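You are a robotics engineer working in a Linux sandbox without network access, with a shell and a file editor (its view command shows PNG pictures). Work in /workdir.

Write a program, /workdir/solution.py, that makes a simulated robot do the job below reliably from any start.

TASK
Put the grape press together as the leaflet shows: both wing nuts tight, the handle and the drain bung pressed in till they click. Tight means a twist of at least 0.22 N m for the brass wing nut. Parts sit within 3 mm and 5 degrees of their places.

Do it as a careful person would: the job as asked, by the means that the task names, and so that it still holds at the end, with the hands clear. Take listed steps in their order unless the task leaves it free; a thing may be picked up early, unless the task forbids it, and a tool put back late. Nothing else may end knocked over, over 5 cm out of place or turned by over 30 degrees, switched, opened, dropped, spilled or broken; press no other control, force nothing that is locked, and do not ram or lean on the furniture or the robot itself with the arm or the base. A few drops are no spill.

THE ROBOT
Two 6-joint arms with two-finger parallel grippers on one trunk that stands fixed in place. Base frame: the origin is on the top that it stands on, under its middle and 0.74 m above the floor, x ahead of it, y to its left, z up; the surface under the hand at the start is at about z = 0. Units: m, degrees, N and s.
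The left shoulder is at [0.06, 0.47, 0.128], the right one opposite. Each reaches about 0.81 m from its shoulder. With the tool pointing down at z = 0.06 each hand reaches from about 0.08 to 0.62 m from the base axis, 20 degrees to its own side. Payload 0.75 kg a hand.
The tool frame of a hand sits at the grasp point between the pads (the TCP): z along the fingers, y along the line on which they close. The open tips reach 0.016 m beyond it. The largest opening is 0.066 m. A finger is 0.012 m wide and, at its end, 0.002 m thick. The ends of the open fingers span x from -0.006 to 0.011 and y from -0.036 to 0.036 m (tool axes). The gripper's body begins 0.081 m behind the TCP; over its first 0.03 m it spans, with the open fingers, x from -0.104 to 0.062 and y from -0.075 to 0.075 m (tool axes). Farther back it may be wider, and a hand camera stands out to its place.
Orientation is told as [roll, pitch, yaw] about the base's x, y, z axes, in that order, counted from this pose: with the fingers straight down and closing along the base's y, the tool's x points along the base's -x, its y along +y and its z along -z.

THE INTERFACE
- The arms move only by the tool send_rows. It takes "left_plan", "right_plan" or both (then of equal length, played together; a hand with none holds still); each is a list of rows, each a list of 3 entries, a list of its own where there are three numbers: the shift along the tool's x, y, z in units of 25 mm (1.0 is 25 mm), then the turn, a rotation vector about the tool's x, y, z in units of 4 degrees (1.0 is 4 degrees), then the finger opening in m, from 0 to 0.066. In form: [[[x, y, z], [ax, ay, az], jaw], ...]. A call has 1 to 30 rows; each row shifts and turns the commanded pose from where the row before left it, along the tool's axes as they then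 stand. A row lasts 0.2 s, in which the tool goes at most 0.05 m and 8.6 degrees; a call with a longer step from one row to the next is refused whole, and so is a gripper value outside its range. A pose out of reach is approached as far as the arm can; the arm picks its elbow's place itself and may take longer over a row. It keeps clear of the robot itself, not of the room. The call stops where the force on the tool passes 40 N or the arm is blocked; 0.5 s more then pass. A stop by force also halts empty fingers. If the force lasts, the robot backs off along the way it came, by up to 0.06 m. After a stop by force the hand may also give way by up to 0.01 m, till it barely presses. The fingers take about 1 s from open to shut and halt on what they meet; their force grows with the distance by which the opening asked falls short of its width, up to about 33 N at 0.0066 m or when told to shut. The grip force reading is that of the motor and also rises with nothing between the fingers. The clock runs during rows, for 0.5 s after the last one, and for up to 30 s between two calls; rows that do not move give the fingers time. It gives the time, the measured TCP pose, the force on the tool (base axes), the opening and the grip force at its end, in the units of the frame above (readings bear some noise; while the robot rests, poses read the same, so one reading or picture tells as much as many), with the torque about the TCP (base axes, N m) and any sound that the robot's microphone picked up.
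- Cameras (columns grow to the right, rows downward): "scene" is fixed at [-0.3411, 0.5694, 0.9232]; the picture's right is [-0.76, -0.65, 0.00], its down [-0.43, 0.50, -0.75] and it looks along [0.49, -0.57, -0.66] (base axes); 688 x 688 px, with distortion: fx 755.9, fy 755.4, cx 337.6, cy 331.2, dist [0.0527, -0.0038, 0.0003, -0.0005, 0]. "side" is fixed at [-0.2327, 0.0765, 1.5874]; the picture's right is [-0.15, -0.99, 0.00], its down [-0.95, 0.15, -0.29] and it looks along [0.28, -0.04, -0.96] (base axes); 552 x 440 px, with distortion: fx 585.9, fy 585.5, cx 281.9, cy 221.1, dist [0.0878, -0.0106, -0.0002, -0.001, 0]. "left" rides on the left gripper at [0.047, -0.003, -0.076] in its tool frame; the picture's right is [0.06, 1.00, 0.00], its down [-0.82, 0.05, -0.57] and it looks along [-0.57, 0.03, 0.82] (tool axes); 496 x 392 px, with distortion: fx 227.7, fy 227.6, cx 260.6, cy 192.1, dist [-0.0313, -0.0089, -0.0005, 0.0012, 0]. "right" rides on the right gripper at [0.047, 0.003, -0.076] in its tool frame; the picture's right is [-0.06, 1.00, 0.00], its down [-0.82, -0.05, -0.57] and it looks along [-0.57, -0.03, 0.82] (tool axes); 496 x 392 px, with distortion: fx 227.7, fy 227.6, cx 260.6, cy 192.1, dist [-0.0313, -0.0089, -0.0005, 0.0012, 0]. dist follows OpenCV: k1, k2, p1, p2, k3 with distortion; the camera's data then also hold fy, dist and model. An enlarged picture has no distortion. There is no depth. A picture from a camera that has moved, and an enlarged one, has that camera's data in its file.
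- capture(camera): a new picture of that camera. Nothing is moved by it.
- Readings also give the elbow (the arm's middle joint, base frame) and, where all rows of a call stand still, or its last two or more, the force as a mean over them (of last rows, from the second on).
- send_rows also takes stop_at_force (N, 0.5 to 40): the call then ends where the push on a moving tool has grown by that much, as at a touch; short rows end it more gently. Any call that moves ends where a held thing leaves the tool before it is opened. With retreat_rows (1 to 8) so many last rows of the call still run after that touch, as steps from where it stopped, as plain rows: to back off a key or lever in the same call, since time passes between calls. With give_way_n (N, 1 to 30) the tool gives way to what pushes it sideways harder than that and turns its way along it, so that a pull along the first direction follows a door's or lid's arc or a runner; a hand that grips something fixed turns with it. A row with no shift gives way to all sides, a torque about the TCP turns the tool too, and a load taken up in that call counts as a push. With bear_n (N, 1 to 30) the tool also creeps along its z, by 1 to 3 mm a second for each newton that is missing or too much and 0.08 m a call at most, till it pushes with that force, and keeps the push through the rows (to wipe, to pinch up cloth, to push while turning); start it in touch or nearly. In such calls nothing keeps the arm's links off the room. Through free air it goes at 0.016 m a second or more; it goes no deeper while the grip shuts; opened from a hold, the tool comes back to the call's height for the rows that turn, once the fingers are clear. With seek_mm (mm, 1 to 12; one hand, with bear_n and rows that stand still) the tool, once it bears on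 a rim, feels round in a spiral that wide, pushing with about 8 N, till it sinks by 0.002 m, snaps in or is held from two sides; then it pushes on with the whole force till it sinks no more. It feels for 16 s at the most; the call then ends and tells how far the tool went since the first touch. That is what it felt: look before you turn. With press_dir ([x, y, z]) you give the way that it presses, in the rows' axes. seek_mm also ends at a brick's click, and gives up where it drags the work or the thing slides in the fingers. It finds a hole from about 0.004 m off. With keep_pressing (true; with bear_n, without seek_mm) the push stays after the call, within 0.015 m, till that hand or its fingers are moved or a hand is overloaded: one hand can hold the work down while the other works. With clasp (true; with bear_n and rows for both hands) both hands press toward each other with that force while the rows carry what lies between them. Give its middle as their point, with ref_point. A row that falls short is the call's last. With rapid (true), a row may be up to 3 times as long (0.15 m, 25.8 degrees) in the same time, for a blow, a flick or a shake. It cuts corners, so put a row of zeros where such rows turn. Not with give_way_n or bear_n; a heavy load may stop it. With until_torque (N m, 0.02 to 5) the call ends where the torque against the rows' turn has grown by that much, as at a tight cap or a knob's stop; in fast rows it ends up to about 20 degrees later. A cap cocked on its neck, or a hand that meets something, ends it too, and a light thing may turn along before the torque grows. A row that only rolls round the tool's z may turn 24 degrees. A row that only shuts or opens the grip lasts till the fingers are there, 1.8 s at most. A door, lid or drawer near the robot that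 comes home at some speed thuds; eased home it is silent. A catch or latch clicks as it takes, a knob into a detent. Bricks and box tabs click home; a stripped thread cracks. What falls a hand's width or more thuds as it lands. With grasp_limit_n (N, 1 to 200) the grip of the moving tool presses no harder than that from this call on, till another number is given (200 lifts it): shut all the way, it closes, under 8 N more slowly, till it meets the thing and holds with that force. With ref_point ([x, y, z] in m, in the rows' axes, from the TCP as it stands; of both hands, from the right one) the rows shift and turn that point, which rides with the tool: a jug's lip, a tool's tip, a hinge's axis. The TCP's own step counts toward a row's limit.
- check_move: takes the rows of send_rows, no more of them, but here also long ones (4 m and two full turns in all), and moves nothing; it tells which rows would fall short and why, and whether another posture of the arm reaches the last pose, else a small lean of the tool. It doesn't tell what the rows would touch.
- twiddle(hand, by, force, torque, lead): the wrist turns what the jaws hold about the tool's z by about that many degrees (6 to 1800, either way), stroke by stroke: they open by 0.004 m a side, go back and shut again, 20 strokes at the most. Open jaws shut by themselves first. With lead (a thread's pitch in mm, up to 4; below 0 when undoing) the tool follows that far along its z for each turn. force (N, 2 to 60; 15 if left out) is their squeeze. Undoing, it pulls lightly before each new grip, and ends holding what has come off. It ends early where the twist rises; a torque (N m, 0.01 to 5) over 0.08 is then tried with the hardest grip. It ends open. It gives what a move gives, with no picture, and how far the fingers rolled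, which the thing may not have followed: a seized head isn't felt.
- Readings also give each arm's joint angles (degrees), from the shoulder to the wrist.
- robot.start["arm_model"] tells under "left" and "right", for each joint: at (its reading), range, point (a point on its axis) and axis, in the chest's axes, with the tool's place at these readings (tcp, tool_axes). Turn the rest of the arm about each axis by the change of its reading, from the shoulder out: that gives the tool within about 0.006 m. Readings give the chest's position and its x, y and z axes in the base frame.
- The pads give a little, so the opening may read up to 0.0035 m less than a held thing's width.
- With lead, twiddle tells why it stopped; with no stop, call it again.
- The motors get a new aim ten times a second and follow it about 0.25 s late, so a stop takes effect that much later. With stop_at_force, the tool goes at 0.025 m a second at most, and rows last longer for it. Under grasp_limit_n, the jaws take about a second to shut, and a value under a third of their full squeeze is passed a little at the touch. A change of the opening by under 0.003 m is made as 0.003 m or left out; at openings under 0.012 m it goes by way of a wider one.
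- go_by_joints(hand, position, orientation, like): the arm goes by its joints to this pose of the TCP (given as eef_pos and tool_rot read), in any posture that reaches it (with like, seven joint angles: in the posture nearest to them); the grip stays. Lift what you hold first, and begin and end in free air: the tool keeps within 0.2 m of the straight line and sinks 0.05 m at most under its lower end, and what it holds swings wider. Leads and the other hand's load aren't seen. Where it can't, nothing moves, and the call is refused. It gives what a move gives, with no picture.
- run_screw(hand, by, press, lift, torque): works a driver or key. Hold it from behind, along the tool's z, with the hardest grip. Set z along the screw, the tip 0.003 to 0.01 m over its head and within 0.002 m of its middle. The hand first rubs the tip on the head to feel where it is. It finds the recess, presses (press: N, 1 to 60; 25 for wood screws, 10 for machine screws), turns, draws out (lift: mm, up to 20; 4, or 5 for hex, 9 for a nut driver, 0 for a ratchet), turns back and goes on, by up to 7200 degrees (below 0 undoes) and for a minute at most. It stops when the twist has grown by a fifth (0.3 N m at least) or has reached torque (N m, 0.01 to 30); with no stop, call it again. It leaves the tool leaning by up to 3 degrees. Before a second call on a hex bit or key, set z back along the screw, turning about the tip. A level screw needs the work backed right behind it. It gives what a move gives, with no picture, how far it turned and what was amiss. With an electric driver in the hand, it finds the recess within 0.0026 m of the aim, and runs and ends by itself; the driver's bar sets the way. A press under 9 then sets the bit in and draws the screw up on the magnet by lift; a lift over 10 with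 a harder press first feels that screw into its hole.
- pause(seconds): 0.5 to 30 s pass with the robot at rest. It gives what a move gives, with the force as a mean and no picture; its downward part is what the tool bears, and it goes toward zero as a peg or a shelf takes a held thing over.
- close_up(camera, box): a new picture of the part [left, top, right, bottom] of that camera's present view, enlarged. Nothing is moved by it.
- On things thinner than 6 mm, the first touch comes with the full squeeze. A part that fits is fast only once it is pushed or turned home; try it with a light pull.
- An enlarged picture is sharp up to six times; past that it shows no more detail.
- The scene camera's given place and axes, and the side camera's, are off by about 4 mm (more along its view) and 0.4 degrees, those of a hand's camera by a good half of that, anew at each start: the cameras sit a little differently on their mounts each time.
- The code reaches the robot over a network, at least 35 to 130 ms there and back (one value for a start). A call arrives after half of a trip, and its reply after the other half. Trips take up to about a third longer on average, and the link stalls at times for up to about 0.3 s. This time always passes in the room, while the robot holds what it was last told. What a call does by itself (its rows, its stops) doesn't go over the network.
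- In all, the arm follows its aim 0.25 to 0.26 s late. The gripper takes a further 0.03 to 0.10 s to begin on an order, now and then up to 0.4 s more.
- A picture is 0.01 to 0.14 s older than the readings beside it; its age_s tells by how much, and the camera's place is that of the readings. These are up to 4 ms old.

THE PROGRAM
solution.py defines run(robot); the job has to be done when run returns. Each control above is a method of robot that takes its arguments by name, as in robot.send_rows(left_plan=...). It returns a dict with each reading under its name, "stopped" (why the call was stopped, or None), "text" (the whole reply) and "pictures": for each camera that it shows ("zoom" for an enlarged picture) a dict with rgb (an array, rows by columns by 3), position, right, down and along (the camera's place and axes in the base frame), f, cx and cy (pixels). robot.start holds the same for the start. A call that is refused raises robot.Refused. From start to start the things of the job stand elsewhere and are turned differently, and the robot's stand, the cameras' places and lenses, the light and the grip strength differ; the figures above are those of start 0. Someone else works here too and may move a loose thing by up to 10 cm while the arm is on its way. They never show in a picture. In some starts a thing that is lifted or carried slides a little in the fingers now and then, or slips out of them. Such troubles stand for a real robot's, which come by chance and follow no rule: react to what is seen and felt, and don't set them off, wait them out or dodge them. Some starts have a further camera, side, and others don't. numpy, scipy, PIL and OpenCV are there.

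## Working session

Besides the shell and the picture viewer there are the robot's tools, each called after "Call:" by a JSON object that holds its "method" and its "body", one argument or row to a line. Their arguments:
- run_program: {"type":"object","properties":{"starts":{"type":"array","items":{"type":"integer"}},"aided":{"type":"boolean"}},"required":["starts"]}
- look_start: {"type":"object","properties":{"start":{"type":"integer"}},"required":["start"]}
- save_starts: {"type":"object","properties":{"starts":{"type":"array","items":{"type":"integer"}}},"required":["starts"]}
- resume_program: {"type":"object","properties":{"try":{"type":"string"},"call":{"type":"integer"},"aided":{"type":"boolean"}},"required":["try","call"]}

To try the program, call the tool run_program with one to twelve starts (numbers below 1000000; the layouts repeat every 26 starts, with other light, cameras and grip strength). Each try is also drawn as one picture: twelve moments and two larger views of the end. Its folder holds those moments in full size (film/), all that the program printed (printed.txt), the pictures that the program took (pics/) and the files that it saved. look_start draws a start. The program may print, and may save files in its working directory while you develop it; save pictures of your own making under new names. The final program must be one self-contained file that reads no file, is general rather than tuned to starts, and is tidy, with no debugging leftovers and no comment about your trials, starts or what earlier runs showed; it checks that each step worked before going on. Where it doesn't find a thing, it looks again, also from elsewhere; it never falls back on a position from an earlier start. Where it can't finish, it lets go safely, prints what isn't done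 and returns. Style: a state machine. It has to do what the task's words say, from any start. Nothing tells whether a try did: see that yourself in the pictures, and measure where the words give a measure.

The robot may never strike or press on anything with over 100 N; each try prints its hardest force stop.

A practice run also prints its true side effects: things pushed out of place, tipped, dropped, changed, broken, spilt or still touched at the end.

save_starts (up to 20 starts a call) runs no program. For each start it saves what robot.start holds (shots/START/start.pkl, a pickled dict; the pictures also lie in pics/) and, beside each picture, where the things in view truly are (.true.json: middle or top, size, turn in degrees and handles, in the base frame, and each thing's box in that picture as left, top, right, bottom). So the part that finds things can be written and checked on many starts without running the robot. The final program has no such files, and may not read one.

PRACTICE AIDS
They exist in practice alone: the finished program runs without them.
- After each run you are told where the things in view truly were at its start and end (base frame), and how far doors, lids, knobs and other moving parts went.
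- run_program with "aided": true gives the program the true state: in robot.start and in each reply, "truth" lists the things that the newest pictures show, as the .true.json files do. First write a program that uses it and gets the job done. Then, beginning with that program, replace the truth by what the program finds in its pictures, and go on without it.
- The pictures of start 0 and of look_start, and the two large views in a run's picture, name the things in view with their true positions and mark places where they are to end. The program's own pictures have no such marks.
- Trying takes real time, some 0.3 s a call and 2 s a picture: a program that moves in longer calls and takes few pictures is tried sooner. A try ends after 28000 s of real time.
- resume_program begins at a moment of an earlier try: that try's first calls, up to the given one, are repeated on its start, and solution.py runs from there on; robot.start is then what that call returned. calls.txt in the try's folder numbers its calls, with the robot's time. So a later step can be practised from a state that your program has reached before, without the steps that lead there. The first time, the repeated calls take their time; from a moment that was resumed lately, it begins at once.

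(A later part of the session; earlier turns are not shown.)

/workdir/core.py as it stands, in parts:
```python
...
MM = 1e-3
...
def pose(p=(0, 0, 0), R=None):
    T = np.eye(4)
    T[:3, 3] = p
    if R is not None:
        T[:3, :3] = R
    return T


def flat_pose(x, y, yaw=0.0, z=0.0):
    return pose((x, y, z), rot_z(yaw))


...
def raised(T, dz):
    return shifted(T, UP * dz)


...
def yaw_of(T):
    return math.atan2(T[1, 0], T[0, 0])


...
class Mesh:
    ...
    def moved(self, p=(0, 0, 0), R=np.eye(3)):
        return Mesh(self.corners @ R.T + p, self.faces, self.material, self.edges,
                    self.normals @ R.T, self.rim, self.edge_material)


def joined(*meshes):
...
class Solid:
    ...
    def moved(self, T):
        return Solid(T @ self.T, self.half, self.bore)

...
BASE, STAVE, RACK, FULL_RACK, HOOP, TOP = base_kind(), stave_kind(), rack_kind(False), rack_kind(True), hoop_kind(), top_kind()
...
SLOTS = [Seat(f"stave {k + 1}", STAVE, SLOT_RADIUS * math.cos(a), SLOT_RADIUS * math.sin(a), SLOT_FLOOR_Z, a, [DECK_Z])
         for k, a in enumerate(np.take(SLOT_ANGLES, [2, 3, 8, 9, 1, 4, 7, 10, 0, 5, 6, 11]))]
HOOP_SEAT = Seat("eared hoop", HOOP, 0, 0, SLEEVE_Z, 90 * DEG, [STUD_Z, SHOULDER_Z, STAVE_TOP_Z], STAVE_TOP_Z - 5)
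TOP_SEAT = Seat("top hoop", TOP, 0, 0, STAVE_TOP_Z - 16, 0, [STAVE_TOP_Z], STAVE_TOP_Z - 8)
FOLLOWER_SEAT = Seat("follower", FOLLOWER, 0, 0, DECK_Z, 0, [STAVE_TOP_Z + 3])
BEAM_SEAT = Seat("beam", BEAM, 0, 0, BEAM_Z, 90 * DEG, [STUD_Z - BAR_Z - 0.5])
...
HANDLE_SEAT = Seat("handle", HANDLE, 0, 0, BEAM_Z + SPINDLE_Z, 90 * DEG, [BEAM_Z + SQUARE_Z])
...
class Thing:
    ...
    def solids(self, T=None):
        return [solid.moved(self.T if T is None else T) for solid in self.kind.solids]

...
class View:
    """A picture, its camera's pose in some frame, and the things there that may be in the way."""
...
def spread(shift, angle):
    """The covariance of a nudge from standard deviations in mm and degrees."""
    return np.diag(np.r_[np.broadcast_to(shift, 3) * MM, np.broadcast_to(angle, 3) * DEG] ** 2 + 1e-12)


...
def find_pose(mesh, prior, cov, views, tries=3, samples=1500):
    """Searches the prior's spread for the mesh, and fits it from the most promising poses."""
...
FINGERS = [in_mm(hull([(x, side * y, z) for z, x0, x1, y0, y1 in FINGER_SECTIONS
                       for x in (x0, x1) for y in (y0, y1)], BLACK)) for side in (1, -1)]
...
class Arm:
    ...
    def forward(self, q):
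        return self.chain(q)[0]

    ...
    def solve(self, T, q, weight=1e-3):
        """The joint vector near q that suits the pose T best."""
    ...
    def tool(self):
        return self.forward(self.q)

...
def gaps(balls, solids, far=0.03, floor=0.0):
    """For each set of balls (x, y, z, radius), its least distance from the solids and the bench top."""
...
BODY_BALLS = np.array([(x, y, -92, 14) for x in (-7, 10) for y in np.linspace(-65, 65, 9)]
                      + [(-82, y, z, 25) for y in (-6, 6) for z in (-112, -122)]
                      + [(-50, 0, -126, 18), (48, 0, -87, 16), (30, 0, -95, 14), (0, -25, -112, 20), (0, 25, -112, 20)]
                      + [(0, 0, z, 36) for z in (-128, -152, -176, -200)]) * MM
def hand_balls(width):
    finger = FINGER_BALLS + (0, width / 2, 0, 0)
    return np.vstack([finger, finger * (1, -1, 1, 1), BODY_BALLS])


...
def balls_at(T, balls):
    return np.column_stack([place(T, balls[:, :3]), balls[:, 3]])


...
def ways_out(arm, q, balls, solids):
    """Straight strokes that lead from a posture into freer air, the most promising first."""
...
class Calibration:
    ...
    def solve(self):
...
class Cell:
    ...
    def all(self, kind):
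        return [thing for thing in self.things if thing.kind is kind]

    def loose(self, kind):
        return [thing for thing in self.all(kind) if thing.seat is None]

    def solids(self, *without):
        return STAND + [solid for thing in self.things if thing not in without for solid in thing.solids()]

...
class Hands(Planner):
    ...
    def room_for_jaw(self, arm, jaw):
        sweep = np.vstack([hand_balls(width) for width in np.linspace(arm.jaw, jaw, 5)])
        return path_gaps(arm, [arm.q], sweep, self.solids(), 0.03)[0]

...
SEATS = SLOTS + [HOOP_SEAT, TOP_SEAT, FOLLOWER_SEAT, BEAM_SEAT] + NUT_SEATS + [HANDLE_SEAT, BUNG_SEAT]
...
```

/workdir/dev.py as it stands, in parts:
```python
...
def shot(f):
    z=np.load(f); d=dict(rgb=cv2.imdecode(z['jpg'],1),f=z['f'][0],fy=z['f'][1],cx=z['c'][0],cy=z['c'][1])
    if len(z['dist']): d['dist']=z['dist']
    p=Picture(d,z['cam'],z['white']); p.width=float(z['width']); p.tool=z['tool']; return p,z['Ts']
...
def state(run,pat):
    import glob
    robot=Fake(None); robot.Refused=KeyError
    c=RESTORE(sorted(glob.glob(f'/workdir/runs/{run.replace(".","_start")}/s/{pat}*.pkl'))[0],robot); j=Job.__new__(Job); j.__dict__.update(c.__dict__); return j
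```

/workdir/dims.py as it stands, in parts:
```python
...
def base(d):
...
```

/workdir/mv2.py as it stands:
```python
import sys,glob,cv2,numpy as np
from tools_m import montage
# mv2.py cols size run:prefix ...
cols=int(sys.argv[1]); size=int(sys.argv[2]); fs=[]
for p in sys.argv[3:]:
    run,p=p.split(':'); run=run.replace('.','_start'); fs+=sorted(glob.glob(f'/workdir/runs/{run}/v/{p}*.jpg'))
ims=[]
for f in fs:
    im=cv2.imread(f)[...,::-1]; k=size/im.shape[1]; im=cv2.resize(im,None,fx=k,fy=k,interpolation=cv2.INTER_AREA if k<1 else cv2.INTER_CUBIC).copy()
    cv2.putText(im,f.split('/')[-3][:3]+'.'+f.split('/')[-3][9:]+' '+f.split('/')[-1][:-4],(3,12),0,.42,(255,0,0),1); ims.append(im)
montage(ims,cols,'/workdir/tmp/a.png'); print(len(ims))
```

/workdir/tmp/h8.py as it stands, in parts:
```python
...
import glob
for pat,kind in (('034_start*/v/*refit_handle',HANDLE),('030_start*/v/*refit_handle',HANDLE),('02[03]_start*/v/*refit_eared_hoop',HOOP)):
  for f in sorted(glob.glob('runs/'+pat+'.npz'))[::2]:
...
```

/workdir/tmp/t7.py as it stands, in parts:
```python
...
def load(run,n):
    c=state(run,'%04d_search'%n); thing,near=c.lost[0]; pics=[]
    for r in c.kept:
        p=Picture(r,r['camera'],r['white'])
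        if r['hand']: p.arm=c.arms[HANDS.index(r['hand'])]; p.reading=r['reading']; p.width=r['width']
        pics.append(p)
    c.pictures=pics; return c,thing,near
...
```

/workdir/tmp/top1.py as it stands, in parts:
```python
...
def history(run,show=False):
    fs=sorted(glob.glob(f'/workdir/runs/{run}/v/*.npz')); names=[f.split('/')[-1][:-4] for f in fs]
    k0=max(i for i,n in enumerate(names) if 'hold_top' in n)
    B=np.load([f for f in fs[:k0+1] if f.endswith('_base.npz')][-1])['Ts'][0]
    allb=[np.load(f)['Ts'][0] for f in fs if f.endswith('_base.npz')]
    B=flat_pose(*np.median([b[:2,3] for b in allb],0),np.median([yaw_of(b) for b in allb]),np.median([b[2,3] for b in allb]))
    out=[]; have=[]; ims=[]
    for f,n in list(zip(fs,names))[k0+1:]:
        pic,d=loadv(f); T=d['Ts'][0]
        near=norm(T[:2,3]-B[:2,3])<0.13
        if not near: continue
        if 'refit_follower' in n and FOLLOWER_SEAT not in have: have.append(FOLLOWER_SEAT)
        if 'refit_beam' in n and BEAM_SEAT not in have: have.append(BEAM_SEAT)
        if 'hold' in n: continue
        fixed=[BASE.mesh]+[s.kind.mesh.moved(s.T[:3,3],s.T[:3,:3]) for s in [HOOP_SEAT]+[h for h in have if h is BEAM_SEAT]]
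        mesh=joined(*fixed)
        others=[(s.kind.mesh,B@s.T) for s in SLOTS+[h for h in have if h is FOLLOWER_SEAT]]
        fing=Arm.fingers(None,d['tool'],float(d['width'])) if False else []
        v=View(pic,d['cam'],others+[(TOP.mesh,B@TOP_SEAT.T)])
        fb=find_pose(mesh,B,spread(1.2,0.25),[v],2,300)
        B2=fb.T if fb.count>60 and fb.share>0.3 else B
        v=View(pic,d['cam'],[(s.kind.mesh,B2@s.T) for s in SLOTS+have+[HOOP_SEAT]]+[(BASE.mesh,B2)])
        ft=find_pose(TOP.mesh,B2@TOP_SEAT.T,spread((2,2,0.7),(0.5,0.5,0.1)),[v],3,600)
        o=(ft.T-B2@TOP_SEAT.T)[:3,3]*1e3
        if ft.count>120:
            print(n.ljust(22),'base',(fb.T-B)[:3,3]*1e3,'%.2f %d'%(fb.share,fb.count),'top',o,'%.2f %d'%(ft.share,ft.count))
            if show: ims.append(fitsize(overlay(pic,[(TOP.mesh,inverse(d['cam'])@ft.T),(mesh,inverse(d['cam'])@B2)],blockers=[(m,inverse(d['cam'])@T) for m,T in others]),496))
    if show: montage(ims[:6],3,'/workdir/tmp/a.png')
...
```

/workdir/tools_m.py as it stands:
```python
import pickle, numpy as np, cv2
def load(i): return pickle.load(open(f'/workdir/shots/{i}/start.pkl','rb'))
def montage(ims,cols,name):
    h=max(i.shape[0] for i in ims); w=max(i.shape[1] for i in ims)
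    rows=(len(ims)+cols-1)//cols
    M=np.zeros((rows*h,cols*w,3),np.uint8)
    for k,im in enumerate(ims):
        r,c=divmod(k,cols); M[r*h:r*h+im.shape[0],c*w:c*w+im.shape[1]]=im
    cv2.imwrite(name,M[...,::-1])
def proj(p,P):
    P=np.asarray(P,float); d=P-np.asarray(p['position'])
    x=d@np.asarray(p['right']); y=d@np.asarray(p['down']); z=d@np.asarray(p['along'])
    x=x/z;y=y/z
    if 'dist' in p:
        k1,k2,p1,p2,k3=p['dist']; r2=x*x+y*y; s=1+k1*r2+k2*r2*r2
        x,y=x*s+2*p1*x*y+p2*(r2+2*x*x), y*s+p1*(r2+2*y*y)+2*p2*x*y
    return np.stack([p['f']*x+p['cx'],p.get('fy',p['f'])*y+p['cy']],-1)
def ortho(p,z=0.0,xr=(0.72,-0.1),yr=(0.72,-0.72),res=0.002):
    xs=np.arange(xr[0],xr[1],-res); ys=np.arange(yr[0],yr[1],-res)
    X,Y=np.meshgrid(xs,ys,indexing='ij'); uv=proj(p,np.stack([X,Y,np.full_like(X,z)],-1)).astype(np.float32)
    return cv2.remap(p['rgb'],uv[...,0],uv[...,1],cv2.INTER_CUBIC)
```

```bash
cd /workdir && sed -n 60,120p dev.py; tail -8 runs/056_start235/calls.txt | cut -c1-250; ls runs/056_start235/s runs/056_start235/film; ls runs/056_start235/pics | tail -4
```

```text
def unraw(r,c):
    p=Picture(r,r['camera'])
    if r['hand']: p.arm=c.arms[HANDS.index(r['hand'])]; p.reading=r['reading']; p.width=r['width']
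    return p
def bright(rgb,g=.7): return (255*(rgb/255.)**g).astype(np.uint8)
def found_cell(s):
    import os
    f=f'/workdir/tmp/things_{s}.pkl'
    if not os.path.exists(f):
        c=survey_cell(s); c.find_things()
        pickle.dump((c.robot.start,[(a.nominal_mount,a.offsets,a.mount_error) for a in c.arms],[([n for n,v in globals().items() if v is t.kind and n.isupper()][0],t.T) for t in c.things]),open(f,'wb'))
    st,A,th=pickle.load(open(f,'rb')); c=Job(Fake(st))
    for a,v in zip(c.arms,A): a.nominal_mount,a.offsets,a.mount_error=v
    c.things=[Thing(globals()[n],T) for n,T in th]; c.base=c.things[0]; c.calibration=Calibration(c.arms,c.base.T)
    return c
LAY=[2,3,5,6,7,9,12,14,16,19,22,23]
def shot(f):
    z=np.load(f); d=dict(rgb=cv2.imdecode(z['jpg'],1),f=z['f'][0],fy=z['f'][1],cx=z['c'][0],cy=z['c'][1])
    if len(z['dist']): d['dist']=z['dist']
    p=Picture(d,z['cam'],z['white']); p.width=float(z['width']); p.tool=z['tool']; return p,z['Ts']
def shots(pat):
    import glob; return [shot(f) for f in sorted(glob.glob('/workdir/runs/'+pat+'.npz'))]
def run_cell(run):
    """the state saved after look in a run, with the survey pictures rebuilt from pics/"""
    import glob,json,core
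    from PIL import Image
    f=sorted(glob.glob(f'/workdir/runs/{run}/s/*_found.pkl'))[0]; n=int(os.path.basename(f)[:4])
    robot=Fake(None); robot.Refused=KeyError
    c=RESTORE(f,robot); pics=[]
    for p in sorted(glob.glob(f'/workdir/runs/{run}/pics/*.png')):
        k,cam=os.path.basename(p)[:-4].split('_')[:2]
        if not 11<int(k)<=n or cam=='zoom': continue
        d=json.load(open(p[:-4]+'.json')); d['rgb']=np.array(Image.open(p).convert('RGB'))
        a=next((a for a in c.arms if a.hand==cam),None)
        pic=Picture(d,white=a.white if a else None)
        if a:
            T=pic.camera@inverse(a.nominal_mount); o=a.offsets; a.offsets=o*0
            pic.arm,pic.width=a,0.066; pic.reading=max(a.postures(T) or [a.solve(T,a.reading)],key=lambda q:q[4]); a.offsets=o
        pics.append(pic)
    return c,pics
_found_cell=found_cell
def found_cell(s):
    import glob
    f=sorted(glob.glob('/workdir/runs/*_start*/s/*_found.pkl'))
    f=[x for x in f if int(x.split('_start')[1].split('/')[0])%26==s]
    if not f: return _found_cell(s)
    robot=Fake(None); robot.Refused=KeyError
    c=RESTORE(f[-1],robot); j=Job.__new__(Job); j.__dict__.update(c.__dict__); return j
def state(run,pat):
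    import glob
    robot=Fake(None); robot.Refused=KeyError
    c=RESTORE(sorted(glob.glob(f'/workdir/runs/{run.replace(".","_start")}/s/{pat}*.pkl'))[0],robot); j=Job.__new__(Job); j.__dict__.update(c.__dict__); return j
831 1540.9 s send_rows
832 1542.1 s send_rows
833 1544.5 s send_rows
834 1545.5 s send_rows
835 1545.6 s close_up
836 1548.8 s send_rows
837 1553.8 s send_rows
838 1555.2 s send_rows
runs/056_start235/film:
00_0s.png
01_41s.png
02_107s.png
03_172s.png
04_277s.png
05_385s.png
06_593s.png
07_818s.png
08_963s.png
09_1126s.png
10_1388s.png
11_1555s.png

runs/056_start235/s:
0067_found.pkl
877_zoom.json
877_zoom.png
893_zoom.json
893_zoom.png
```

```bash
cd /workdir && cat > tmp/top2.py <<'E'
from dev import *
def done_cell(run):
    c=state(run,'0*found')
    for s in SEATS:
        t=c.loose(s.kind)[0]; t.seat=s; t.T=c.base.T@s.T
    return c
if __name__=='__main__':
  for run,k,q in (('056.235',0,[-74.1,31.17,76.98,0,71.85,31.24]),('056.252',0,[-74.64,31.03,77.4,0,71.57,-149.69]),('056.233',0,[-74.61,30.48,78.23,0,71.28,2.29]),('056.258',1,[73.2,22.27,91.97,0,65.76,-2.65])):
    c=done_cell(run); a=c.arms[k]; q=np.radians(q); T=a.forward(q); print(run,T[:3,3],'y axis',T[:3,1],'x axis',T[:3,0])
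    top=c.all(TOP)[0].solids()+[s for t in c.all(STAVE) for s in t.solids()]
    for dz in (7,0,-3):
        print(' dz',dz,[round(1e3*gaps([balls_at(raised(T,dz*MM),b)],top)[0],1) for b in (hand_balls(0)[:-len(BODY_BALLS)],BODY_BALLS)])
    q2=a.solve(raised(T,0.035),q); a.reading=q2-a.offsets; a.jaw=0
    print(' jaws',[(j,round(1e3*c.room_for_jaw(a,j),1)) for j in (.02,.03,.04,.066)])
    a.jaw=next((jaw for jaw in (0.04, 0.03) if c.room_for_jaw(a, jaw) > 3 * MM), 0.02)
    p=ways_out(a,a.q,hand_balls(a.jaw),c.solids())[0]; a.reading=p[-1]-a.offsets
    print(' out',a.tool[:3,3]-raised(T,.035)[:3,3],1e3*c.room_for_jaw(a,.066))
E
./py tmp/top2.py
```

```text
056.235 [ 0.19 -0.    0.06] y axis [ 0.96 -0.26 -0.  ] x axis [0.26 0.96 0.  ]
 dz 7 [np.float64(7.6), np.float64(14.3)]
 dz 0 [np.float64(7.6), np.float64(7.3)]
 dz -3 [np.float64(7.6), np.float64(4.3)]
 jaws [(0.02, np.float64(3.0)), (0.03, np.float64(-1.2)), (0.04, np.float64(-2.3)), (0.066, np.float64(-4.7))]
 out [-0.    0.    0.09] 30.0
056.252 [ 0.19 -0.    0.06] y axis [-0.97  0.26 -0.  ] x axis [-0.26 -0.97  0.  ]
 dz 7 [np.float64(8.3), np.float64(14.3)]
 dz 0 [np.float64(8.2), np.float64(7.3)]
 dz -3 [np.float64(8.2), np.float64(4.3)]
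 jaws [(0.02, np.float64(3.5)), (0.03, np.float64(-0.6)), (0.04, np.float64(-2.3)), (0.066, np.float64(-5.3))]
 out [-0.    0.    0.09] 30.0
056.233 [ 0.19 -0.    0.06] y axis [0.97 0.23 0.  ] x axis [-0.23  0.97 -0.  ]
 dz 7 [np.float64(9.0), np.float64(14.3)]
 dz 0 [np.float64(8.9), np.float64(7.3)]
 dz -3 [np.float64(8.9), np.float64(4.3)]
 jaws [(0.02, np.float64(4.0)), (0.03, np.float64(-0.0)), (0.04, np.float64(-2.8)), (0.066, np.float64(-6.0))]
 out [-0.    0.    0.09] 30.0
056.258 [ 0.19 -0.05  0.06] y axis [-0.97  0.24  0.  ] x axis [-0.24 -0.97  0.  ]
 dz 7 [np.float64(8.3), np.float64(14.3)]
 dz 0 [np.float64(8.3), np.float64(7.3)]
 dz -3 [np.float64(8.3), np.float64(4.3)]
 jaws [(0.02, np.float64(3.5)), (0.03, np.float64(-0.6)), (0.04, np.float64(-2.3)), (0.066, np.float64(-5.3))]
 out [-0.   -0.    0.09] 30.0
```

```bash
cd /workdir && grep -h -A3 -E '^[0-9]+ [0-9]+ centre ' runs/049*/log.txt runs/05*/log.txt | grep -E 'centre|seated' | cut -c1-110 | head -50; cat > tmp/top3.py <<'E'
import sys,glob
from dev import *
from multiprocessing import Pool
def one(run):
    cv2.setNumThreads(1)
    fs=sorted(glob.glob(f'{run}/v/*.npz')); names=[f.split('/')[-1][:-4] for f in fs]
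    if not any('hold_top' in n for n in names): return ''
    k0=max(i for i,n in enumerate(names) if 'hold_top' in n)
    allb=[np.load(f)['Ts'][0] for f in fs if f.endswith('_base.npz')]
    B=flat_pose(*np.median([b[:2,3] for b in allb],0),np.median([yaw_of(b) for b in allb]),np.median([b[2,3] for b in allb]))
    tops=[f for f in fs[k0:] if 'refit_top' in f][-1:]; hs=[f for f in fs[k0:] if 'refit_handle' in f][-1:]
    out=run.split('/')[-1].replace('_start','.')
    for f,have in [(f,[]) for f in tops]+[(f,[FOLLOWER_SEAT,BEAM_SEAT,HANDLE_SEAT]) for f in hs]:
        pic,Ts=shot(f)
        mesh=joined(BASE.mesh,*[s.kind.mesh.moved(s.T[:3,3],s.T[:3,:3]) for s in [HOOP_SEAT]+[h for h in have if h is BEAM_SEAT]])
        others=[(s.kind.mesh,B@s.T) for s in SLOTS+[TOP_SEAT]+[h for h in have if h is not BEAM_SEAT]]
        fing=[(m,pic.tool@pose((0,side*pic.width/2,0))) for m,side in zip(FINGERS,(1,-1))]
        fb=find_pose(mesh,B,spread(1.2,0.25),[View(pic,pic.camera,others+fing)],2,300)
        B2=fb.T if fb.count>60 and fb.share>0.25 else B
        v=View(pic,pic.camera,fing+[(s.kind.mesh,B2@s.T) for s in SLOTS+have+[HOOP_SEAT]]+[(BASE.mesh,B2)])
        ft=find_pose(TOP.mesh,B2@TOP_SEAT.T,spread((2,2,0.7),(0.5,0.5,0.1)),[v],3,600)
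        out+='  | abs %s rel %s %.2f %d'%(((ft.T-B@TOP_SEAT.T)[:2,3]*1e3).round(1),((ft.T-B2@TOP_SEAT.T)[:2,3]*1e3).round(1),ft.share,ft.count)
    return out
if __name__=='__main__':
    with Pool(4) as p:
        for l in p.map(one,sorted(glob.glob('/workdir/runs/05[2346]_*'))): print(l)
E
./py tmp/top3.py
```

```text
397 819 centre right [-0.79  2.05  0.  ] [-0.7 1.6 -0.2|-0.3 0.1 0.2] w 14.90
399 822 centred [-0.2 -0.4 -0.9|-0.3 -0.1 0.1]
402 826 seated [0.8 -0.5 -0.2|0.1 0.2 0.0] high 0.12 False
421 877 centre right [ 2.47  0.04 -0.  ] [1.7 0.9 1.3|0.1 -0.1 0.2] w 15.60
424 881 centred [0.9 -0.2 0.5|0.1 0.1 0.0]
427 885 seated [1.4 -0.2 -0.3|0.0 0.1 0.0] high -0.09 False
434 810 centre right [ 1.38  0.29 -0.  ] [1.1 -0.2 -0.1|-0.1 0.2 -0.1] w 15.50
437 814 centred [0.6 -0.1 -0.3|-0.1 -0.0 -0.1]
440 818 seated [-0.6 1.0 -1.7|-0.5 -0.2 -0.0] high -1.13 False
408 750 centre left [-1.78 -4.04 -0.  ] [-0.5 -3.5 -1.1|0.3 -0.2 0.1] w 15.50
411 754 centred [-0.9 -0.6 -0.7|-0.0 0.1 -0.3]
414 757 seated [-0.8 -2.5 -0.5|0.4 0.0 0.0] high 0.00 False
420 770 centre left [-0.4  -2.11 -0.  ] [-0.8 -1.6 -0.1|0.0 0.3 0.1] w 15.80
421 772 centred [-0.2 -0.1 -0.1|-0.2 0.0 0.2]
424 774 seated [0.5 -1.6 -0.7|0.3 0.1 0.0] high -0.39 False
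697 1262 centre left [-1.63  1.56 -0.  ] [-0.5 2.5 1.1|-0.1 0.0 0.1] w 14.10
700 1267 centred [0.1 -0.0 1.1|-0.2 -0.0 -0.0]
703 1270 seated [-0.3 3.3 -1.3|-0.2 -0.3 -0.0] high -0.83 False
710 1285 centre left [ 0.49  2.66 -0.  ] [0.5 2.0 -0.9|-0.2 -0.1 -0.5] w 15.20
711 1286 centred [0.1 0.2 -1.2|0.2 0.0 -0.4]
714 1289 seated [0.5 1.2 -1.1|-0.2 -0.1 -0.0] high -0.90 False
519 924 centre right [ 3.4  -0.32 -0.  ] [1.8 -0.1 -0.1|0.2 0.2 -0.2] w 14.20
521 927 centred [-0.1 -0.3 0.2|-0.2 -0.1 -0.0]
524 931 seated [1.1 1.1 -2.2|-0.6 -0.1 -0.0] high -1.47 False
453 863 centre left [-0.96 -2.18 -0.  ] [0.9 -1.9 -0.8|0.3 -0.3 -0.1] w 15.00
455 866 centred [0.3 -0.3 -0.6|-0.1 -0.2 -0.2]
458 869 seated [-0.1 -1.7 -1.5|0.5 0.3 0.0] high -0.77 False
394 737 centre left [-0.15 -3.47 -0.  ] [0.1 -2.5 -0.9|0.5 -0.1 -0.3] w 15.40
397 741 centred [-1.0 -0.5 -0.5|0.1 0.0 -0.4]
400 744 seated [0.1 -1.8 -0.3|0.2 -0.0 0.0] high -0.14 False
406 760 centre left [-0.37 -0.32 -0.  ] [-0.7 -0.2 0.9|-0.1 0.2 0.4] w 15.20
409 764 centred [-0.3 -0.3 0.9|-0.3 0.1 0.2]
412 766 seated [-0.9 0.3 -0.5|0.0 -0.4 -0.0] high 0.04 False
480 919 centre left [-2.39 -0.98 -0.  ] [-1.7 -0.4 0.6|-0.2 0.1 0.6] w 14.80
483 924 centred [-0.9 -0.5 0.7|-0.3 0.1 0.2]
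486 927 seated [-1.2 -1.1 -0.9|-0.1 0.1 0.0] high -0.74 False
454 836 centre left [ 0.59  0.87 -0.  ] [0.8 1.0 0.7|-0.0 -0.0 -0.1] w 14.70
457 840 centred [0.1 -0.2 0.6|-0.1 -0.1 0.0]
460 843 seated [1.4 -1.2 -2.7|0.1 0.5 -0.0] high -2.03 False
467 860 centre left [ 0.85  0.43 -0.  ] [-0.1 0.0 1.6|-0.0 -0.0 -0.0] w 14.50
470 864 centred [-0.0 0.2 1.5|-0.1 -0.1 0.2]
473 867 seated [0.5 1.5 -2.5|-0.3 -0.0 -0.0] high -2.11 False
420 795 centre right [-1.05  2.06 -0.  ] [-0.9 1.6 0.1|-0.1 -0.2 0.1] w 14.80
423 800 centred [-0.4 0.2 1.0|-0.1 -0.0 0.0]
426 803 seated [-0.8 1.6 -1.4|-0.5 -0.4 -0.0] high -0.65 False
433 816 centre right [ 1.82  0.8  -0.  ] [2.1 0.6 0.3|0.2 0.1 -0.0] w 13.70
435 818 centred [-0.3 -0.0 1.2|0.1 0.1 -0.0]
438 821 seated [1.3 0.5 -1.7|-0.8 -0.1 -0.0] high -0.73 False
706 1284 centre right [-2.12  1.23 -0.  ] [-1.5 0.9 0.6|0.3 0.1 -0.2] w 15.50
707 1285 centred [-0.4 0.3 0.6|0.2 0.1 -0.2]
052.145  | abs [-0.6  0.9] rel [ 0.1 -0.2] 0.54 648  | abs [ 0.2 -0.3] rel [0.9 0.5] 0.63 502
052.147  | abs [ 0.2 -1.8] rel [ 0.2 -0.7] 0.61 622  | abs [-1.9 -0.8] rel [0.3 0. ] 0.60 398
052.148  | abs [0.3 0.8] rel [0.  1.4] 0.71 665  | abs [0.6 0.9] rel [0.1 1.2] 0.67 391
052.149  | abs [0.5 0.9] rel [1.1 2.2] 0.57 700  | abs [-0.6  0.2] rel [-0.   0.7] 0.62 317
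052.150  | abs [0.8 1. ] rel [ 1.1 -0.2] 0.62 662  | abs [-0.5 -0.5] rel [-0.2 -0.2] 0.59 348
052.151  | abs [0.6 0.3] rel [ 0.3 -0.2] 0.62 610  | abs [-0.4  0.5] rel [0.1 0.2] 0.60 358
052.152  | abs [ 0.3 -1.4] rel [ 0.6 -2.5] 0.61 662  | abs [-0.5 -1.2] rel [ 0.8 -1.8] 0.65 584
052.153  | abs [0.8 0.7] rel [ 0.3 -0.3] 0.56 649  | abs [-0.7  0.2] rel [-0.2  0.4] 0.63 292
052.155  | abs [0.5 0.3] rel [ 0.2 -0.6] 0.62 700  | abs [-0.3  0.7] rel [0.4 0.3] 0.58 349
052.156  | abs [0.1 0.3] rel [0.6 0.1] 0.54 551  | abs [-1.2 -0.4] rel [-0.2  0. ] 0.61 280
053.154  | abs [0.7 1. ] rel [-0.  0.] 0.47 612  | abs [ 0.5 -0.1] rel [1.7 0.6] 0.60 498
053.157  | abs [-0.9  0.6] rel [-0.8  0.2] 0.60 585  | abs [-0.9  0.1] rel [0.1 0.1] 0.60 395
053.158  | abs [-0.5  1. ] rel [-0.8  0.3] 0.51 566  | abs [-1.   0.2] rel [-0.2 -0. ] 0.60 590
053.159  | abs [ 0.1 -0.9] rel [ 0.5 -1. ] 0.63 622  | abs [-0.1 -1.3] rel [ 0.3 -0.9] 0.62 577
053.160  | abs [-0.5 -1.8] rel [-0.6  0.2] 0.54 629  | abs [0. 0.] rel [0. 0.] 0.00 0
053.161  | abs [-0.2 -1. ] rel [ 0.4 -0.5] 0.62 560  | abs [ 0.2 -0.9] rel [ 0.2 -1.1] 0.61 360
053.162  | abs [ 0.5 -1.2] rel [ 1.1 -0.7] 0.65 622  | abs [-0.6  0.4] rel [-0.9  0.2] 0.57 418
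053.165  | abs [ 0.3 -0.9] rel [ 1.1 -1.7] 0.60 700  | abs [-0.4 -0.3] rel [ 0.4 -0.5] 0.65 588
053.168  | abs [0.3 1. ] rel [-0.2  0.2] 0.47 573  | abs [-1.1 -2. ] rel [-1.6 -1.6] 0.54 499
053.169  | abs [ 1.  -0.6] rel [ 0.5 -2.3] 0.65 700  | abs [ 1.3 -2.2] rel [ 1.  -1.7] 0.65 512
054.173  | abs [-1.4  0.4] rel [-0.6 -0.8] 0.60 700  | abs [-2. -1.] rel [-1.6 -0.1] 0.55 497
054.174  | abs [-1.4 -0.7] rel [-1.8 -1.6] 0.61 700  | abs [-1.2 -0.8] rel [-1.3 -0.7] 0.51 407
054.181  | abs [ 0.1 -1.3] rel [ 0.7 -2. ] 0.61 693  | abs [-0.6 -0.1] rel [ 0.3 -1.3] 0.54 393
054.183  | abs [-0.5 -1.4] rel [ 0.6 -0.9] 0.66 700  | abs [-1.1 -1.9] rel [ 0.1 -0.8] 0.61 385
054.186  | abs [0.3 1.1] rel [-1.  -0.4] 0.53 595  | abs [ 1.6 -1.9] rel [-0.1 -1.9] 0.56 501
054.189  | abs [1.  0.6] rel [-0.2 -0.3] 0.52 678  | abs [ 0.2 -1.3] rel [ 0.4 -0.5] 0.63 472
054.190  | abs [0.5 0.8] rel [1.4 0.7] 0.66 700  | abs [1.5 0.4] rel [0.6 1.6] 0.63 589
054.192  | abs [-0.8 -0.5] rel [-0.6 -1.3] 0.60 700  | abs [-1.3 -1.2] rel [-0.7 -0.5] 0.66 583
054.193  | abs [-0.8  1.4] rel [-1.7  0.8] 0.61 700  | abs [ 0.2 -1.1] rel [0.1 0.4] 0.54 518
054.196  | abs [ 0.2 -0.1] rel [ 0.6 -1.4] 0.60 700  | abs [ 1.5 -1.3] rel [ 0.9 -0.1] 0.54 512
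056.233  | abs [-0.6  0.4] rel [-1.1  0.5] 0.57 677  | abs [-0.1 -0.1] rel [ 0.5 -0.8] 0.63 393
056.235  | abs [0.2 1.2] rel [1.3 2.2] 0.44 623  | abs [0.2 0.6] rel [1.1 1.5] 0.54 436
056.238  | abs [-1.7 -0.7] rel [-1.4 -0.6] 0.64 575  | abs [-2.5 -0.9] rel [-1.2 -0.3] 0.57 393
056.241  | abs [-0.6 -0.7] rel [ 0.4 -0.6] 0.57 507  | abs [-0.5 -2.8] rel [ 0.2 -2.6] 0.59 420
056.245  | abs [-0.5  0.1] rel [ 0.6 -0.7] 0.57 630  | abs [-0.2 -0.7] rel [-0.5  1. ] 0.47 484
056.248  | abs [-1.6  0.1] rel [-0.8 -0.1] 0.52 547  | abs [0.5 1.6] rel [0.8 2. ] 0.58 457
056.251  | abs [-1.1 -0.5] rel [-0.2 -1.3] 0.60 634  | abs [-2.3 -0.8] rel [-0.7  0.4] 0.59 451
056.252  | abs [-0.2  0.7] rel [0.3 0.1] 0.58 653  | abs [-0.3  0.4] rel [-0.9  0. ] 0.53 512
056.254  | abs [ 0.6 -0. ] rel [-1.2 -0.6] 0.57 614  | abs [-0.4 -0.5] rel [-0.3 -0.9] 0.55 399
056.258  | abs [-0.6 -0.3] rel [-0.2 -1.3] 0.58 700  | abs [-0.4 -0.7] rel [-0.  -0.8] 0.64 486
```

```bash
cd /workdir; cp -r src tmp/src_ctx16; ./lg 056_start241 125 | sed -n '/== beam/,/== left wing/p' | grep -v -E 'snap|share' | head -60; cat tmp/st4.py; ./py tmp/st4.py beam 05 | cut -c1-200 | tail -52
```

```text
654 1119 == beam right grip 11 1.32 [0.12 0.   0.  ] [ 0.29 -0.05  0.12]
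658 1131 refit beam [-4.6 8.2 -2.8|1.1 0.7 -0.1] 0.63 535
660 1135 at [0.9 -0.4 0.2|0.0 0.0 0.0] q [ 67.37  18.48 101.77  49.5   53.22 -96.23]
664 1140 shut [1.1 -0.3 0.3|0.1 -0.2 0.1] 9.70 33.00
668 1151 hold beam [0.1 -1.1 1.1|1.3 2.3 0.4] 0.60 677 w 9.70
670 1153 base [0.7 -0.4 -0.6|0.0 0.1 -0.0] 0.27 86
673 1157 over [0.5 -0.9 30.9|-0.2 -0.1 -0.1]
674 1159 gate [0.5 1.6 -1.2|0.1 -0.5 0.5]
675 1159 hold beam [0.1 -2.0 0.3|0.6 0.2 -0.6] 0.61 681 w 9.70
676 1166 sway [-0.0 -0.6 -7.7|-0.8 0.3 -0.0]
677 1166 hold beam [-0.4 2.7 0.8|-2.2 -0.6 0.9] 0.60 672 w 9.70
679 1170 down [3.1 0.4 19.5|0.9 -0.8 -0.3]
683 1174 refit beam [0.3 2.2 -0.1|2.0 1.6 -1.3] 0.27 631 0.40 0.57 0.57 0.40
683 1174 seated [2.4 3.8 16.4|3.6 -1.2 -0.2] high 23.53 False
683 1174 press left 7 0.91 [ -59.58   21.12   69.31   -7.77   76.7  -148.51]
687 1184 refit beam [-4.1 0.1 4.6|0.3 -0.5 1.5] 0.74 522
694 1194 push 9.92 [0.2 0.7 12.2|-1.3 -0.8 -0.1] w 0.00
695 1201 swayed [0.2 -1.2 11.7|-0.3 -0.0 0.2]
698 1204 refit beam [-0.2 0.0 0.1|-0.1 -0.6 -0.1] 0.73 527
698 1204 seated [-1.9 3.9 21.1|3.8 -2.2 1.3] high 28.83 False
698 1204 press right 12 0.92 [ 59.77  21.64  70.52  13.36  66.45 -33.13]
702 1215 refit beam [1.6 4.8 -4.6|1.6 -0.0 0.2] 0.86 272
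709 1225 push 9.02 [-0.1 -0.3 12.5|1.3 -0.7 0.1] w 0.00
710 1232 swayed [0.1 0.8 12.2|0.2 0.1 0.1]
713 1235 refit beam [0.7 0.7 -1.1|0.8 -0.6 0.1] 0.89 468
713 1235 seated [0.3 9.5 15.4|6.2 -2.8 1.6] high 27.68 False
713 1235 press left 5 0.96 [-71.67  24.12  66.61  23.9   81.63 -73.46]
717 1245 refit beam [3.0 -4.9 4.4|-0.4 -3.2 -0.6] 0.63 700
724 1255 push 7.61 [-0.8 0.7 9.3|-0.7 -0.4 -0.1] w 0.00
725 1262 swayed [-0.5 -1.6 9.1|-0.2 -0.5 -0.3]
728 1265 refit beam [0.5 0.1 0.5|0.3 -0.7 0.1] 0.65 700
728 1265 seated [3.8 4.7 20.4|6.1 -6.8 1.3] high 32.90 False
728 1265 press left 25 1.13 [-59.84  21.94  67.83  -7.69  77.32  31.13]
731 1271 refit beam [-2.6 -1.7 -0.3|-0.4 1.9 0.0] 0.68 458
738 1281 push 7.66 [-0.2 0.6 9.1|-1.0 -0.6 0.0] w 0.00
739 1288 swayed [-0.8 -1.0 9.1|-0.3 0.0 -0.2]
742 1291 refit beam [0.6 -0.1 0.4|-0.2 -0.3 -0.0] 0.67 492
742 1291 seated [1.8 2.9 20.4|5.5 -5.1 1.3] high 31.66 False
742 1291 SETBACK check beam the beam stands too high []
746 1296 == beam right grip 12 1.65 [ 0.3  -0.05  0.14] [ 0.29 -0.05  0.12]
749 1306 refit beam [5.0 3.7 -3.0|-0.4 -0.3 0.5] 0.61 548
751 1310 at [0.6 0.2 -0.5|-0.1 0.0 -0.1] q [ 80.98  10.07  93.37 -57.92  70.75  99.48]
752 1311 shut [0.4 0.5 -0.4|-0.1 0.0 0.0] 9.70 33.30
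753 1313 !! send_rows stopped in row 7 (right hand): the held thing left the tool; cmd=meas [] [87.6, 89.4] 
754 1314 SETBACK take beam stopped in row 7 (right hand): the held thing left the tool; ['grasp', 'line', 'follow']
776 1342 search beam 0.00 []
776 1342 search beam 0.13 [(0.64, array([ 0.29, -0.05,  0.17]), array([ 0., -0.,  1.])), (0.63, array([ 0.29, -0.06,  0.19]),
778 1346 refit beam [5.6 6.9 1.7|1.0 -3.7 -1.1] 0.41 542 0.49 0.62 0.54 0.62 0.53 0.51
779 1349 press left 6 1.17 [-75.53  22.25  72.95  34.66  77.39 -80.94]
783 1356 refit beam [1.6 -0.9 -1.0|0.7 -0.3 -0.3] 0.61 700
790 1366 push 7.53 [-0.1 -0.1 9.3|-0.8 -0.9 -0.1] w 0.00
791 1373 swayed [-0.6 -1.6 9.1|-0.3 -0.4 -0.0]
794 1376 refit beam [0.3 0.2 -0.1|0.3 0.1 0.4] 0.63 700
794 1376 seated [1.1 4.6 19.6|6.0 -5.8 2.9] high 31.72 False
794 1376 SETBACK check beam the beam stands too high []
798 1379 == beam right grip 12 1.15 [ 0.3  -0.05  0.14] [ 0.29 -0.05  0.12]
801 1388 refit beam [3.9 2.5 -2.8|-0.7 0.2 0.5] 0.61 546
803 1392 at [0.2 -0.4 -1.2|-0.2 -0.0 -0.1] q [ 81.21   9.21  94.97 -58.51  69.36  99.48]
807 1397 shut [-1.1 0.5 -2.0|-0.3 0.2 0.3] 9.70 33.90
810 1401 hold beam [5.8 0.4 6.8|0.1 -1.5 1.1] 0.60 641 w 9.50
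import glob,re,sys
for f in sorted(sum([glob.glob(f'/workdir/runs/{r}_start*/log.txt') for r in sys.argv[2:]],[])):
    L=[l for l in open(f) if not l.startswith('  ')]
    on=False; out=[]
    for l in L:
        w=l.split()
        if len(w)>3 and w[2]=='==':
            on=' '.join(w[3:]).startswith(sys.argv[1])
            if on: out.append('|'+re.search(r'(left|right) grip (\d+)',l).group(0).replace('eft grip ','').replace('ight grip ',''))
        elif on and len(w)>2:
            if w[2]=='base': m=re.search(r'\] (\S+) (\d+)',l); out.append('b%s/%s'%m.groups())
            elif w[2]=='over': out.append('O')
            elif w[2]=='sway': out.append('s')
            elif w[2]=='down': out.append('d'+re.search(r'\[\S+ \S+ (\S+)\|',l).group(1))
            elif w[2]=='SETBACK': out.append('X')
            elif w[2]=='press': out.append('P')
    print(f.split('/')[3][:3],f.split('/')[3][9:],' '.join(out)[:200])
```

```bash
cd /workdir && ./py tmp/st4.py beam 052 053 054 056 | cut -c1-120 | awk '{printf "%s;  ", $0; if (NR%2==0) print ""}'; for r in 052_start145 052_start147 053_start157 054_start173 054_start189 056_start233 056_start248 056_start258; do echo $r; ./lg $r 100 | sed -n '/== beam/,/seated/p' | grep -E 'over|gate|hold|sway|down|more|seated' | head -12; done; ./py mv2.py 3 496 056.241:0675 056.241:0677 056.241:0683
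```

```text
052 145 |r11 b0.32/79 O s d-1.4;  052 147 |l12 b0.31/61 O s d-1.2;  
052 148 |l12 b0.26/41 O s d-1.3;  052 149 |l9 b0.41/147 O s d-1.4;  
052 150 |l6 b0.32/79 O s d-0.4;  052 151 |l9 b0.42/138 O d-1.1;  
052 152 |l10 b0.44/132 O d-1.9;  052 153 |l9 b0.39/143 O d-1.6;  
052 155 |l12 b0.23/58 O s d-1.7;  052 156 |r9 b0.37/142 O s d-1.2;  
053 154 |r11 b0.33/79 O s d0.3;  053 157 |l12 b0.27/66 O d-0.9;  
053 158 |r10 b0.34/128 O s d-2.9;  053 159 |r9 b0.40/136 O d-2.1;  
053 160 |l12 b0.20/52 O s s s b0.22/60 O s s s X X X X X;  053 161 |r9 b0.46/132 O s d-0.7;  
053 162 |r8 b0.50/149 O s d-1.0;  053 165 |l9 b0.41/142 O d-1.4;  
053 168 |r10 b0.34/127 O d-2.6;  053 169 |r11 b0.37/97 O d-0.8;  
054 173 |l12 b0.33/63 O d-0.9;  054 174 |l12 b0.27/66 O d-1.1;  
054 181 |l12 b0.25/58 O s d-0.8;  054 183 |l12 b0.25/71 O d-1.4;  
054 186 |l12 b0.31/46 O s s s b0.38/20 O s s s b0.25/35 O s s s d-0.8;  054 189 |r11 b0.30/82 O d2.1 b0.36/82 O d18.3 X |r12 X |r12 X |r12 b0.27/56 O d18.4 X |r12 X |r12 X |r11 X |r11 X |r10 b;  
054 190 |r9 b0.43/144 O d-1.2;  054 192 |r10 b0.41/127 O d-1.1;  
054 193 |r12 b0.35/72 O s d-1.5;  054 196 |l12 b0.26/78 O d-0.4;  
056 233 |l12 b0.28/28 O d-1.2;  056 235 |l12 b0.32/83 O d-1.2;  
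056 238 |l12 b0.26/46 O d-1.6;  056 241 |r11 b0.27/86 O s d19.5 P P P P X |r12 X P X |r12 b0.25/22 O s X P P P P X |r10 b0.29/82 O X P;  
052_start145
492 928 hold beam [1.2 -1.4 1.4|1.4 1.6 -0.1] 0.64 687 w 9.60
496 934 over [0.5 0.0 32.6|0.1 -0.1 -0.0]
497 936 gate [0.8 -0.2 -1.3|0.0 -0.2 -0.1]
498 936 hold beam [0.1 -0.3 -0.3|0.1 0.2 -0.1] 0.64 689 w 9.60
499 942 sway [0.6 0.1 -7.9|-0.4 0.4 -0.1]
500 942 hold beam [-1.6 1.0 1.7|-0.5 -1.5 0.8] 0.64 684 w 9.60
501 945 down [2.4 0.1 -1.4|0.5 -0.4 -0.2]
505 949 seated [2.3 -1.1 -3.2|-0.5 0.0 -0.5] high -2.20 False
052_start147
463 850 hold beam [2.3 0.6 0.1|0.3 0.6 0.1] 0.70 667 w 9.60
468 861 over [0.2 0.3 32.9|-0.1 -0.1 0.0]
469 862 gate [0.6 -0.5 -2.7|-0.2 -0.2 0.0]
470 862 hold beam [-0.1 -0.1 0.0|0.0 -0.1 0.0] 0.69 666 w 9.60
471 869 sway [-1.7 1.1 -13.2|1.6 0.6 -0.2]
472 869 hold beam [-2.6 -0.5 3.7|0.3 -3.2 -0.2] 0.67 675 w 9.60
473 873 down [0.6 -1.4 -1.2|-0.4 -0.4 0.2]
477 877 seated [0.1 -0.9 -0.7|-0.3 -0.3 0.0] high -0.10 False
053_start157
400 799 hold beam [-0.5 -0.8 -0.3|0.7 0.0 0.2] 0.68 666 w 9.60
405 810 over [-1.7 1.0 29.2|0.2 0.1 -0.0]
406 812 gate [-0.3 1.0 -5.6|0.3 -0.2 -0.1]
407 812 hold beam [-0.2 -1.1 0.6|0.6 -0.2 -0.3] 0.67 663 w 9.60
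408 815 down [0.7 0.1 -0.9|-0.2 -0.6 -0.2]
412 820 seated [0.0 1.4 -1.7|0.2 0.1 0.2] high -1.26 False
054_start173
450 842 hold beam [-1.0 -0.3 1.0|0.0 -0.3 -0.1] 0.71 668 w 9.70
455 854 over [0.5 0.7 27.5|0.5 -0.2 0.2]
456 857 gate [0.6 0.8 -10.4|0.5 -0.2 0.4]
457 857 hold beam [0.3 -0.3 -0.4|0.2 0.2 -0.1] 0.70 669 w 9.70
458 860 down [2.6 -0.2 -0.9|-0.2 -1.0 0.3]
462 865 seated [0.8 -0.8 -1.3|-0.2 -0.0 -0.0] high -0.93 False
054_start189
499 941 hold beam [0.7 -0.6 0.9|1.1 1.6 0.2] 0.64 679 w 9.70
504 947 over [0.1 -0.7 31.1|-0.2 -0.0 0.1]
505 949 gate [-0.2 0.2 -2.8|0.2 -0.1 -0.2]
506 949 hold beam [0.1 -0.1 -0.1|-0.0 0.1 0.0] 0.64 677 w 9.70
507 951 more [0.3 1.2 -5.0|0.2 -0.1 0.2]
508 953 down [2.6 1.7 2.1|1.1 -0.8 -0.4]
511 957 hold beam [-0.5 0.1 1.0|0.3 -0.6 0.3] 0.64 677 w 9.70
516 964 over [0.4 1.5 33.7|0.2 -0.0 -0.2]
517 966 gate [-0.1 0.1 -5.9|0.2 0.0 -0.4]
518 966 hold beam [0.3 0.4 -0.5|-0.5 0.4 -0.1] 0.63 676 w 9.70
519 968 down [5.3 1.2 18.3|2.1 -2.0 -0.2]
529 978 snap recover right [ 0.26 -0.07  0.32] w 7.90
056_start233
460 847 hold beam [4.3 0.7 4.2|0.4 0.1 0.2] 0.68 644 w 9.70
469 864 over [-0.5 0.3 32.6|0.1 0.1 0.0]
470 866 gate [0.6 0.3 -3.3|0.1 -0.2 -0.0]
471 866 hold beam [-0.1 -0.0 -0.0|0.1 -0.1 -0.1] 0.67 646 w 9.70
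475 875 down [0.8 0.4 -1.2|-0.1 -0.3 0.3]
479 879 seated [1.8 -0.5 -3.8|-0.5 -0.4 -0.4] high -2.68 False
056_start248
536 950 hold beam [0.3 -0.4 0.8|0.3 0.1 -0.4] 0.71 662 w 9.60
541 963 over [0.0 -0.8 29.3|0.1 0.2 0.1]
542 966 gate [1.3 -2.6 -0.2|-0.6 -0.7 -0.2]
543 966 hold beam [0.6 0.5 -0.7|-0.0 0.7 0.4] 0.70 660 w 9.60
544 973 sway [0.6 -1.4 -1.2|0.3 -0.5 -0.0]
545 973 hold beam [0.0 -0.9 -1.6|0.4 0.9 -0.4] 0.70 658 w 9.60
546 980 sway [1.2 -2.7 -1.0|-0.2 -0.5 0.2]
547 980 hold beam [-0.1 -0.2 -0.6|0.1 0.6 -0.1] 0.69 657 w 9.60
548 987 sway [-0.2 0.6 -11.1|1.2 0.6 0.1]
549 987 hold beam [-3.2 0.6 3.6|-0.2 -3.3 0.4] 0.68 666 w 9.60
553 994 down [2.0 -1.5 -0.5|-0.4 -0.2 0.1]
557 998 seated [0.3 -0.4 -0.5|-0.2 0.8 0.1] high 0.07 False
056_start258
463 858 hold beam [-0.8 0.1 0.1|0.5 0.9 -0.1] 0.65 683 w 9.70
468 865 over [-0.1 0.2 30.1|-0.1 0.1 -0.2]
469 867 gate [-0.2 1.1 -2.9|0.2 0.1 -0.2]
470 867 hold beam [0.3 0.0 -0.2|0.0 0.3 0.0] 0.66 682 w 9.70
471 868 more [0.7 1.1 -6.7|0.1 -0.0 -0.1]
475 875 down [1.0 0.6 -1.0|0.0 -0.3 -0.1]
479 880 seated [-0.0 0.4 -1.4|0.0 -0.2 -0.1] high -1.25 False
3Traceback (most recent call last):
  File "/workdir/tmp/st4.py", line 14, in <module>
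    elif w[2]=='down': out.append('d'+re.search(r'\[\S+ \S+ (\S+)\|',l).group(1))
                                      ^^^^^^^^^^^^^^^^^^^^^^^^^^^^^^^^^^^^^^^
AttributeError: 'NoneType' object has no attribute 'group'
```

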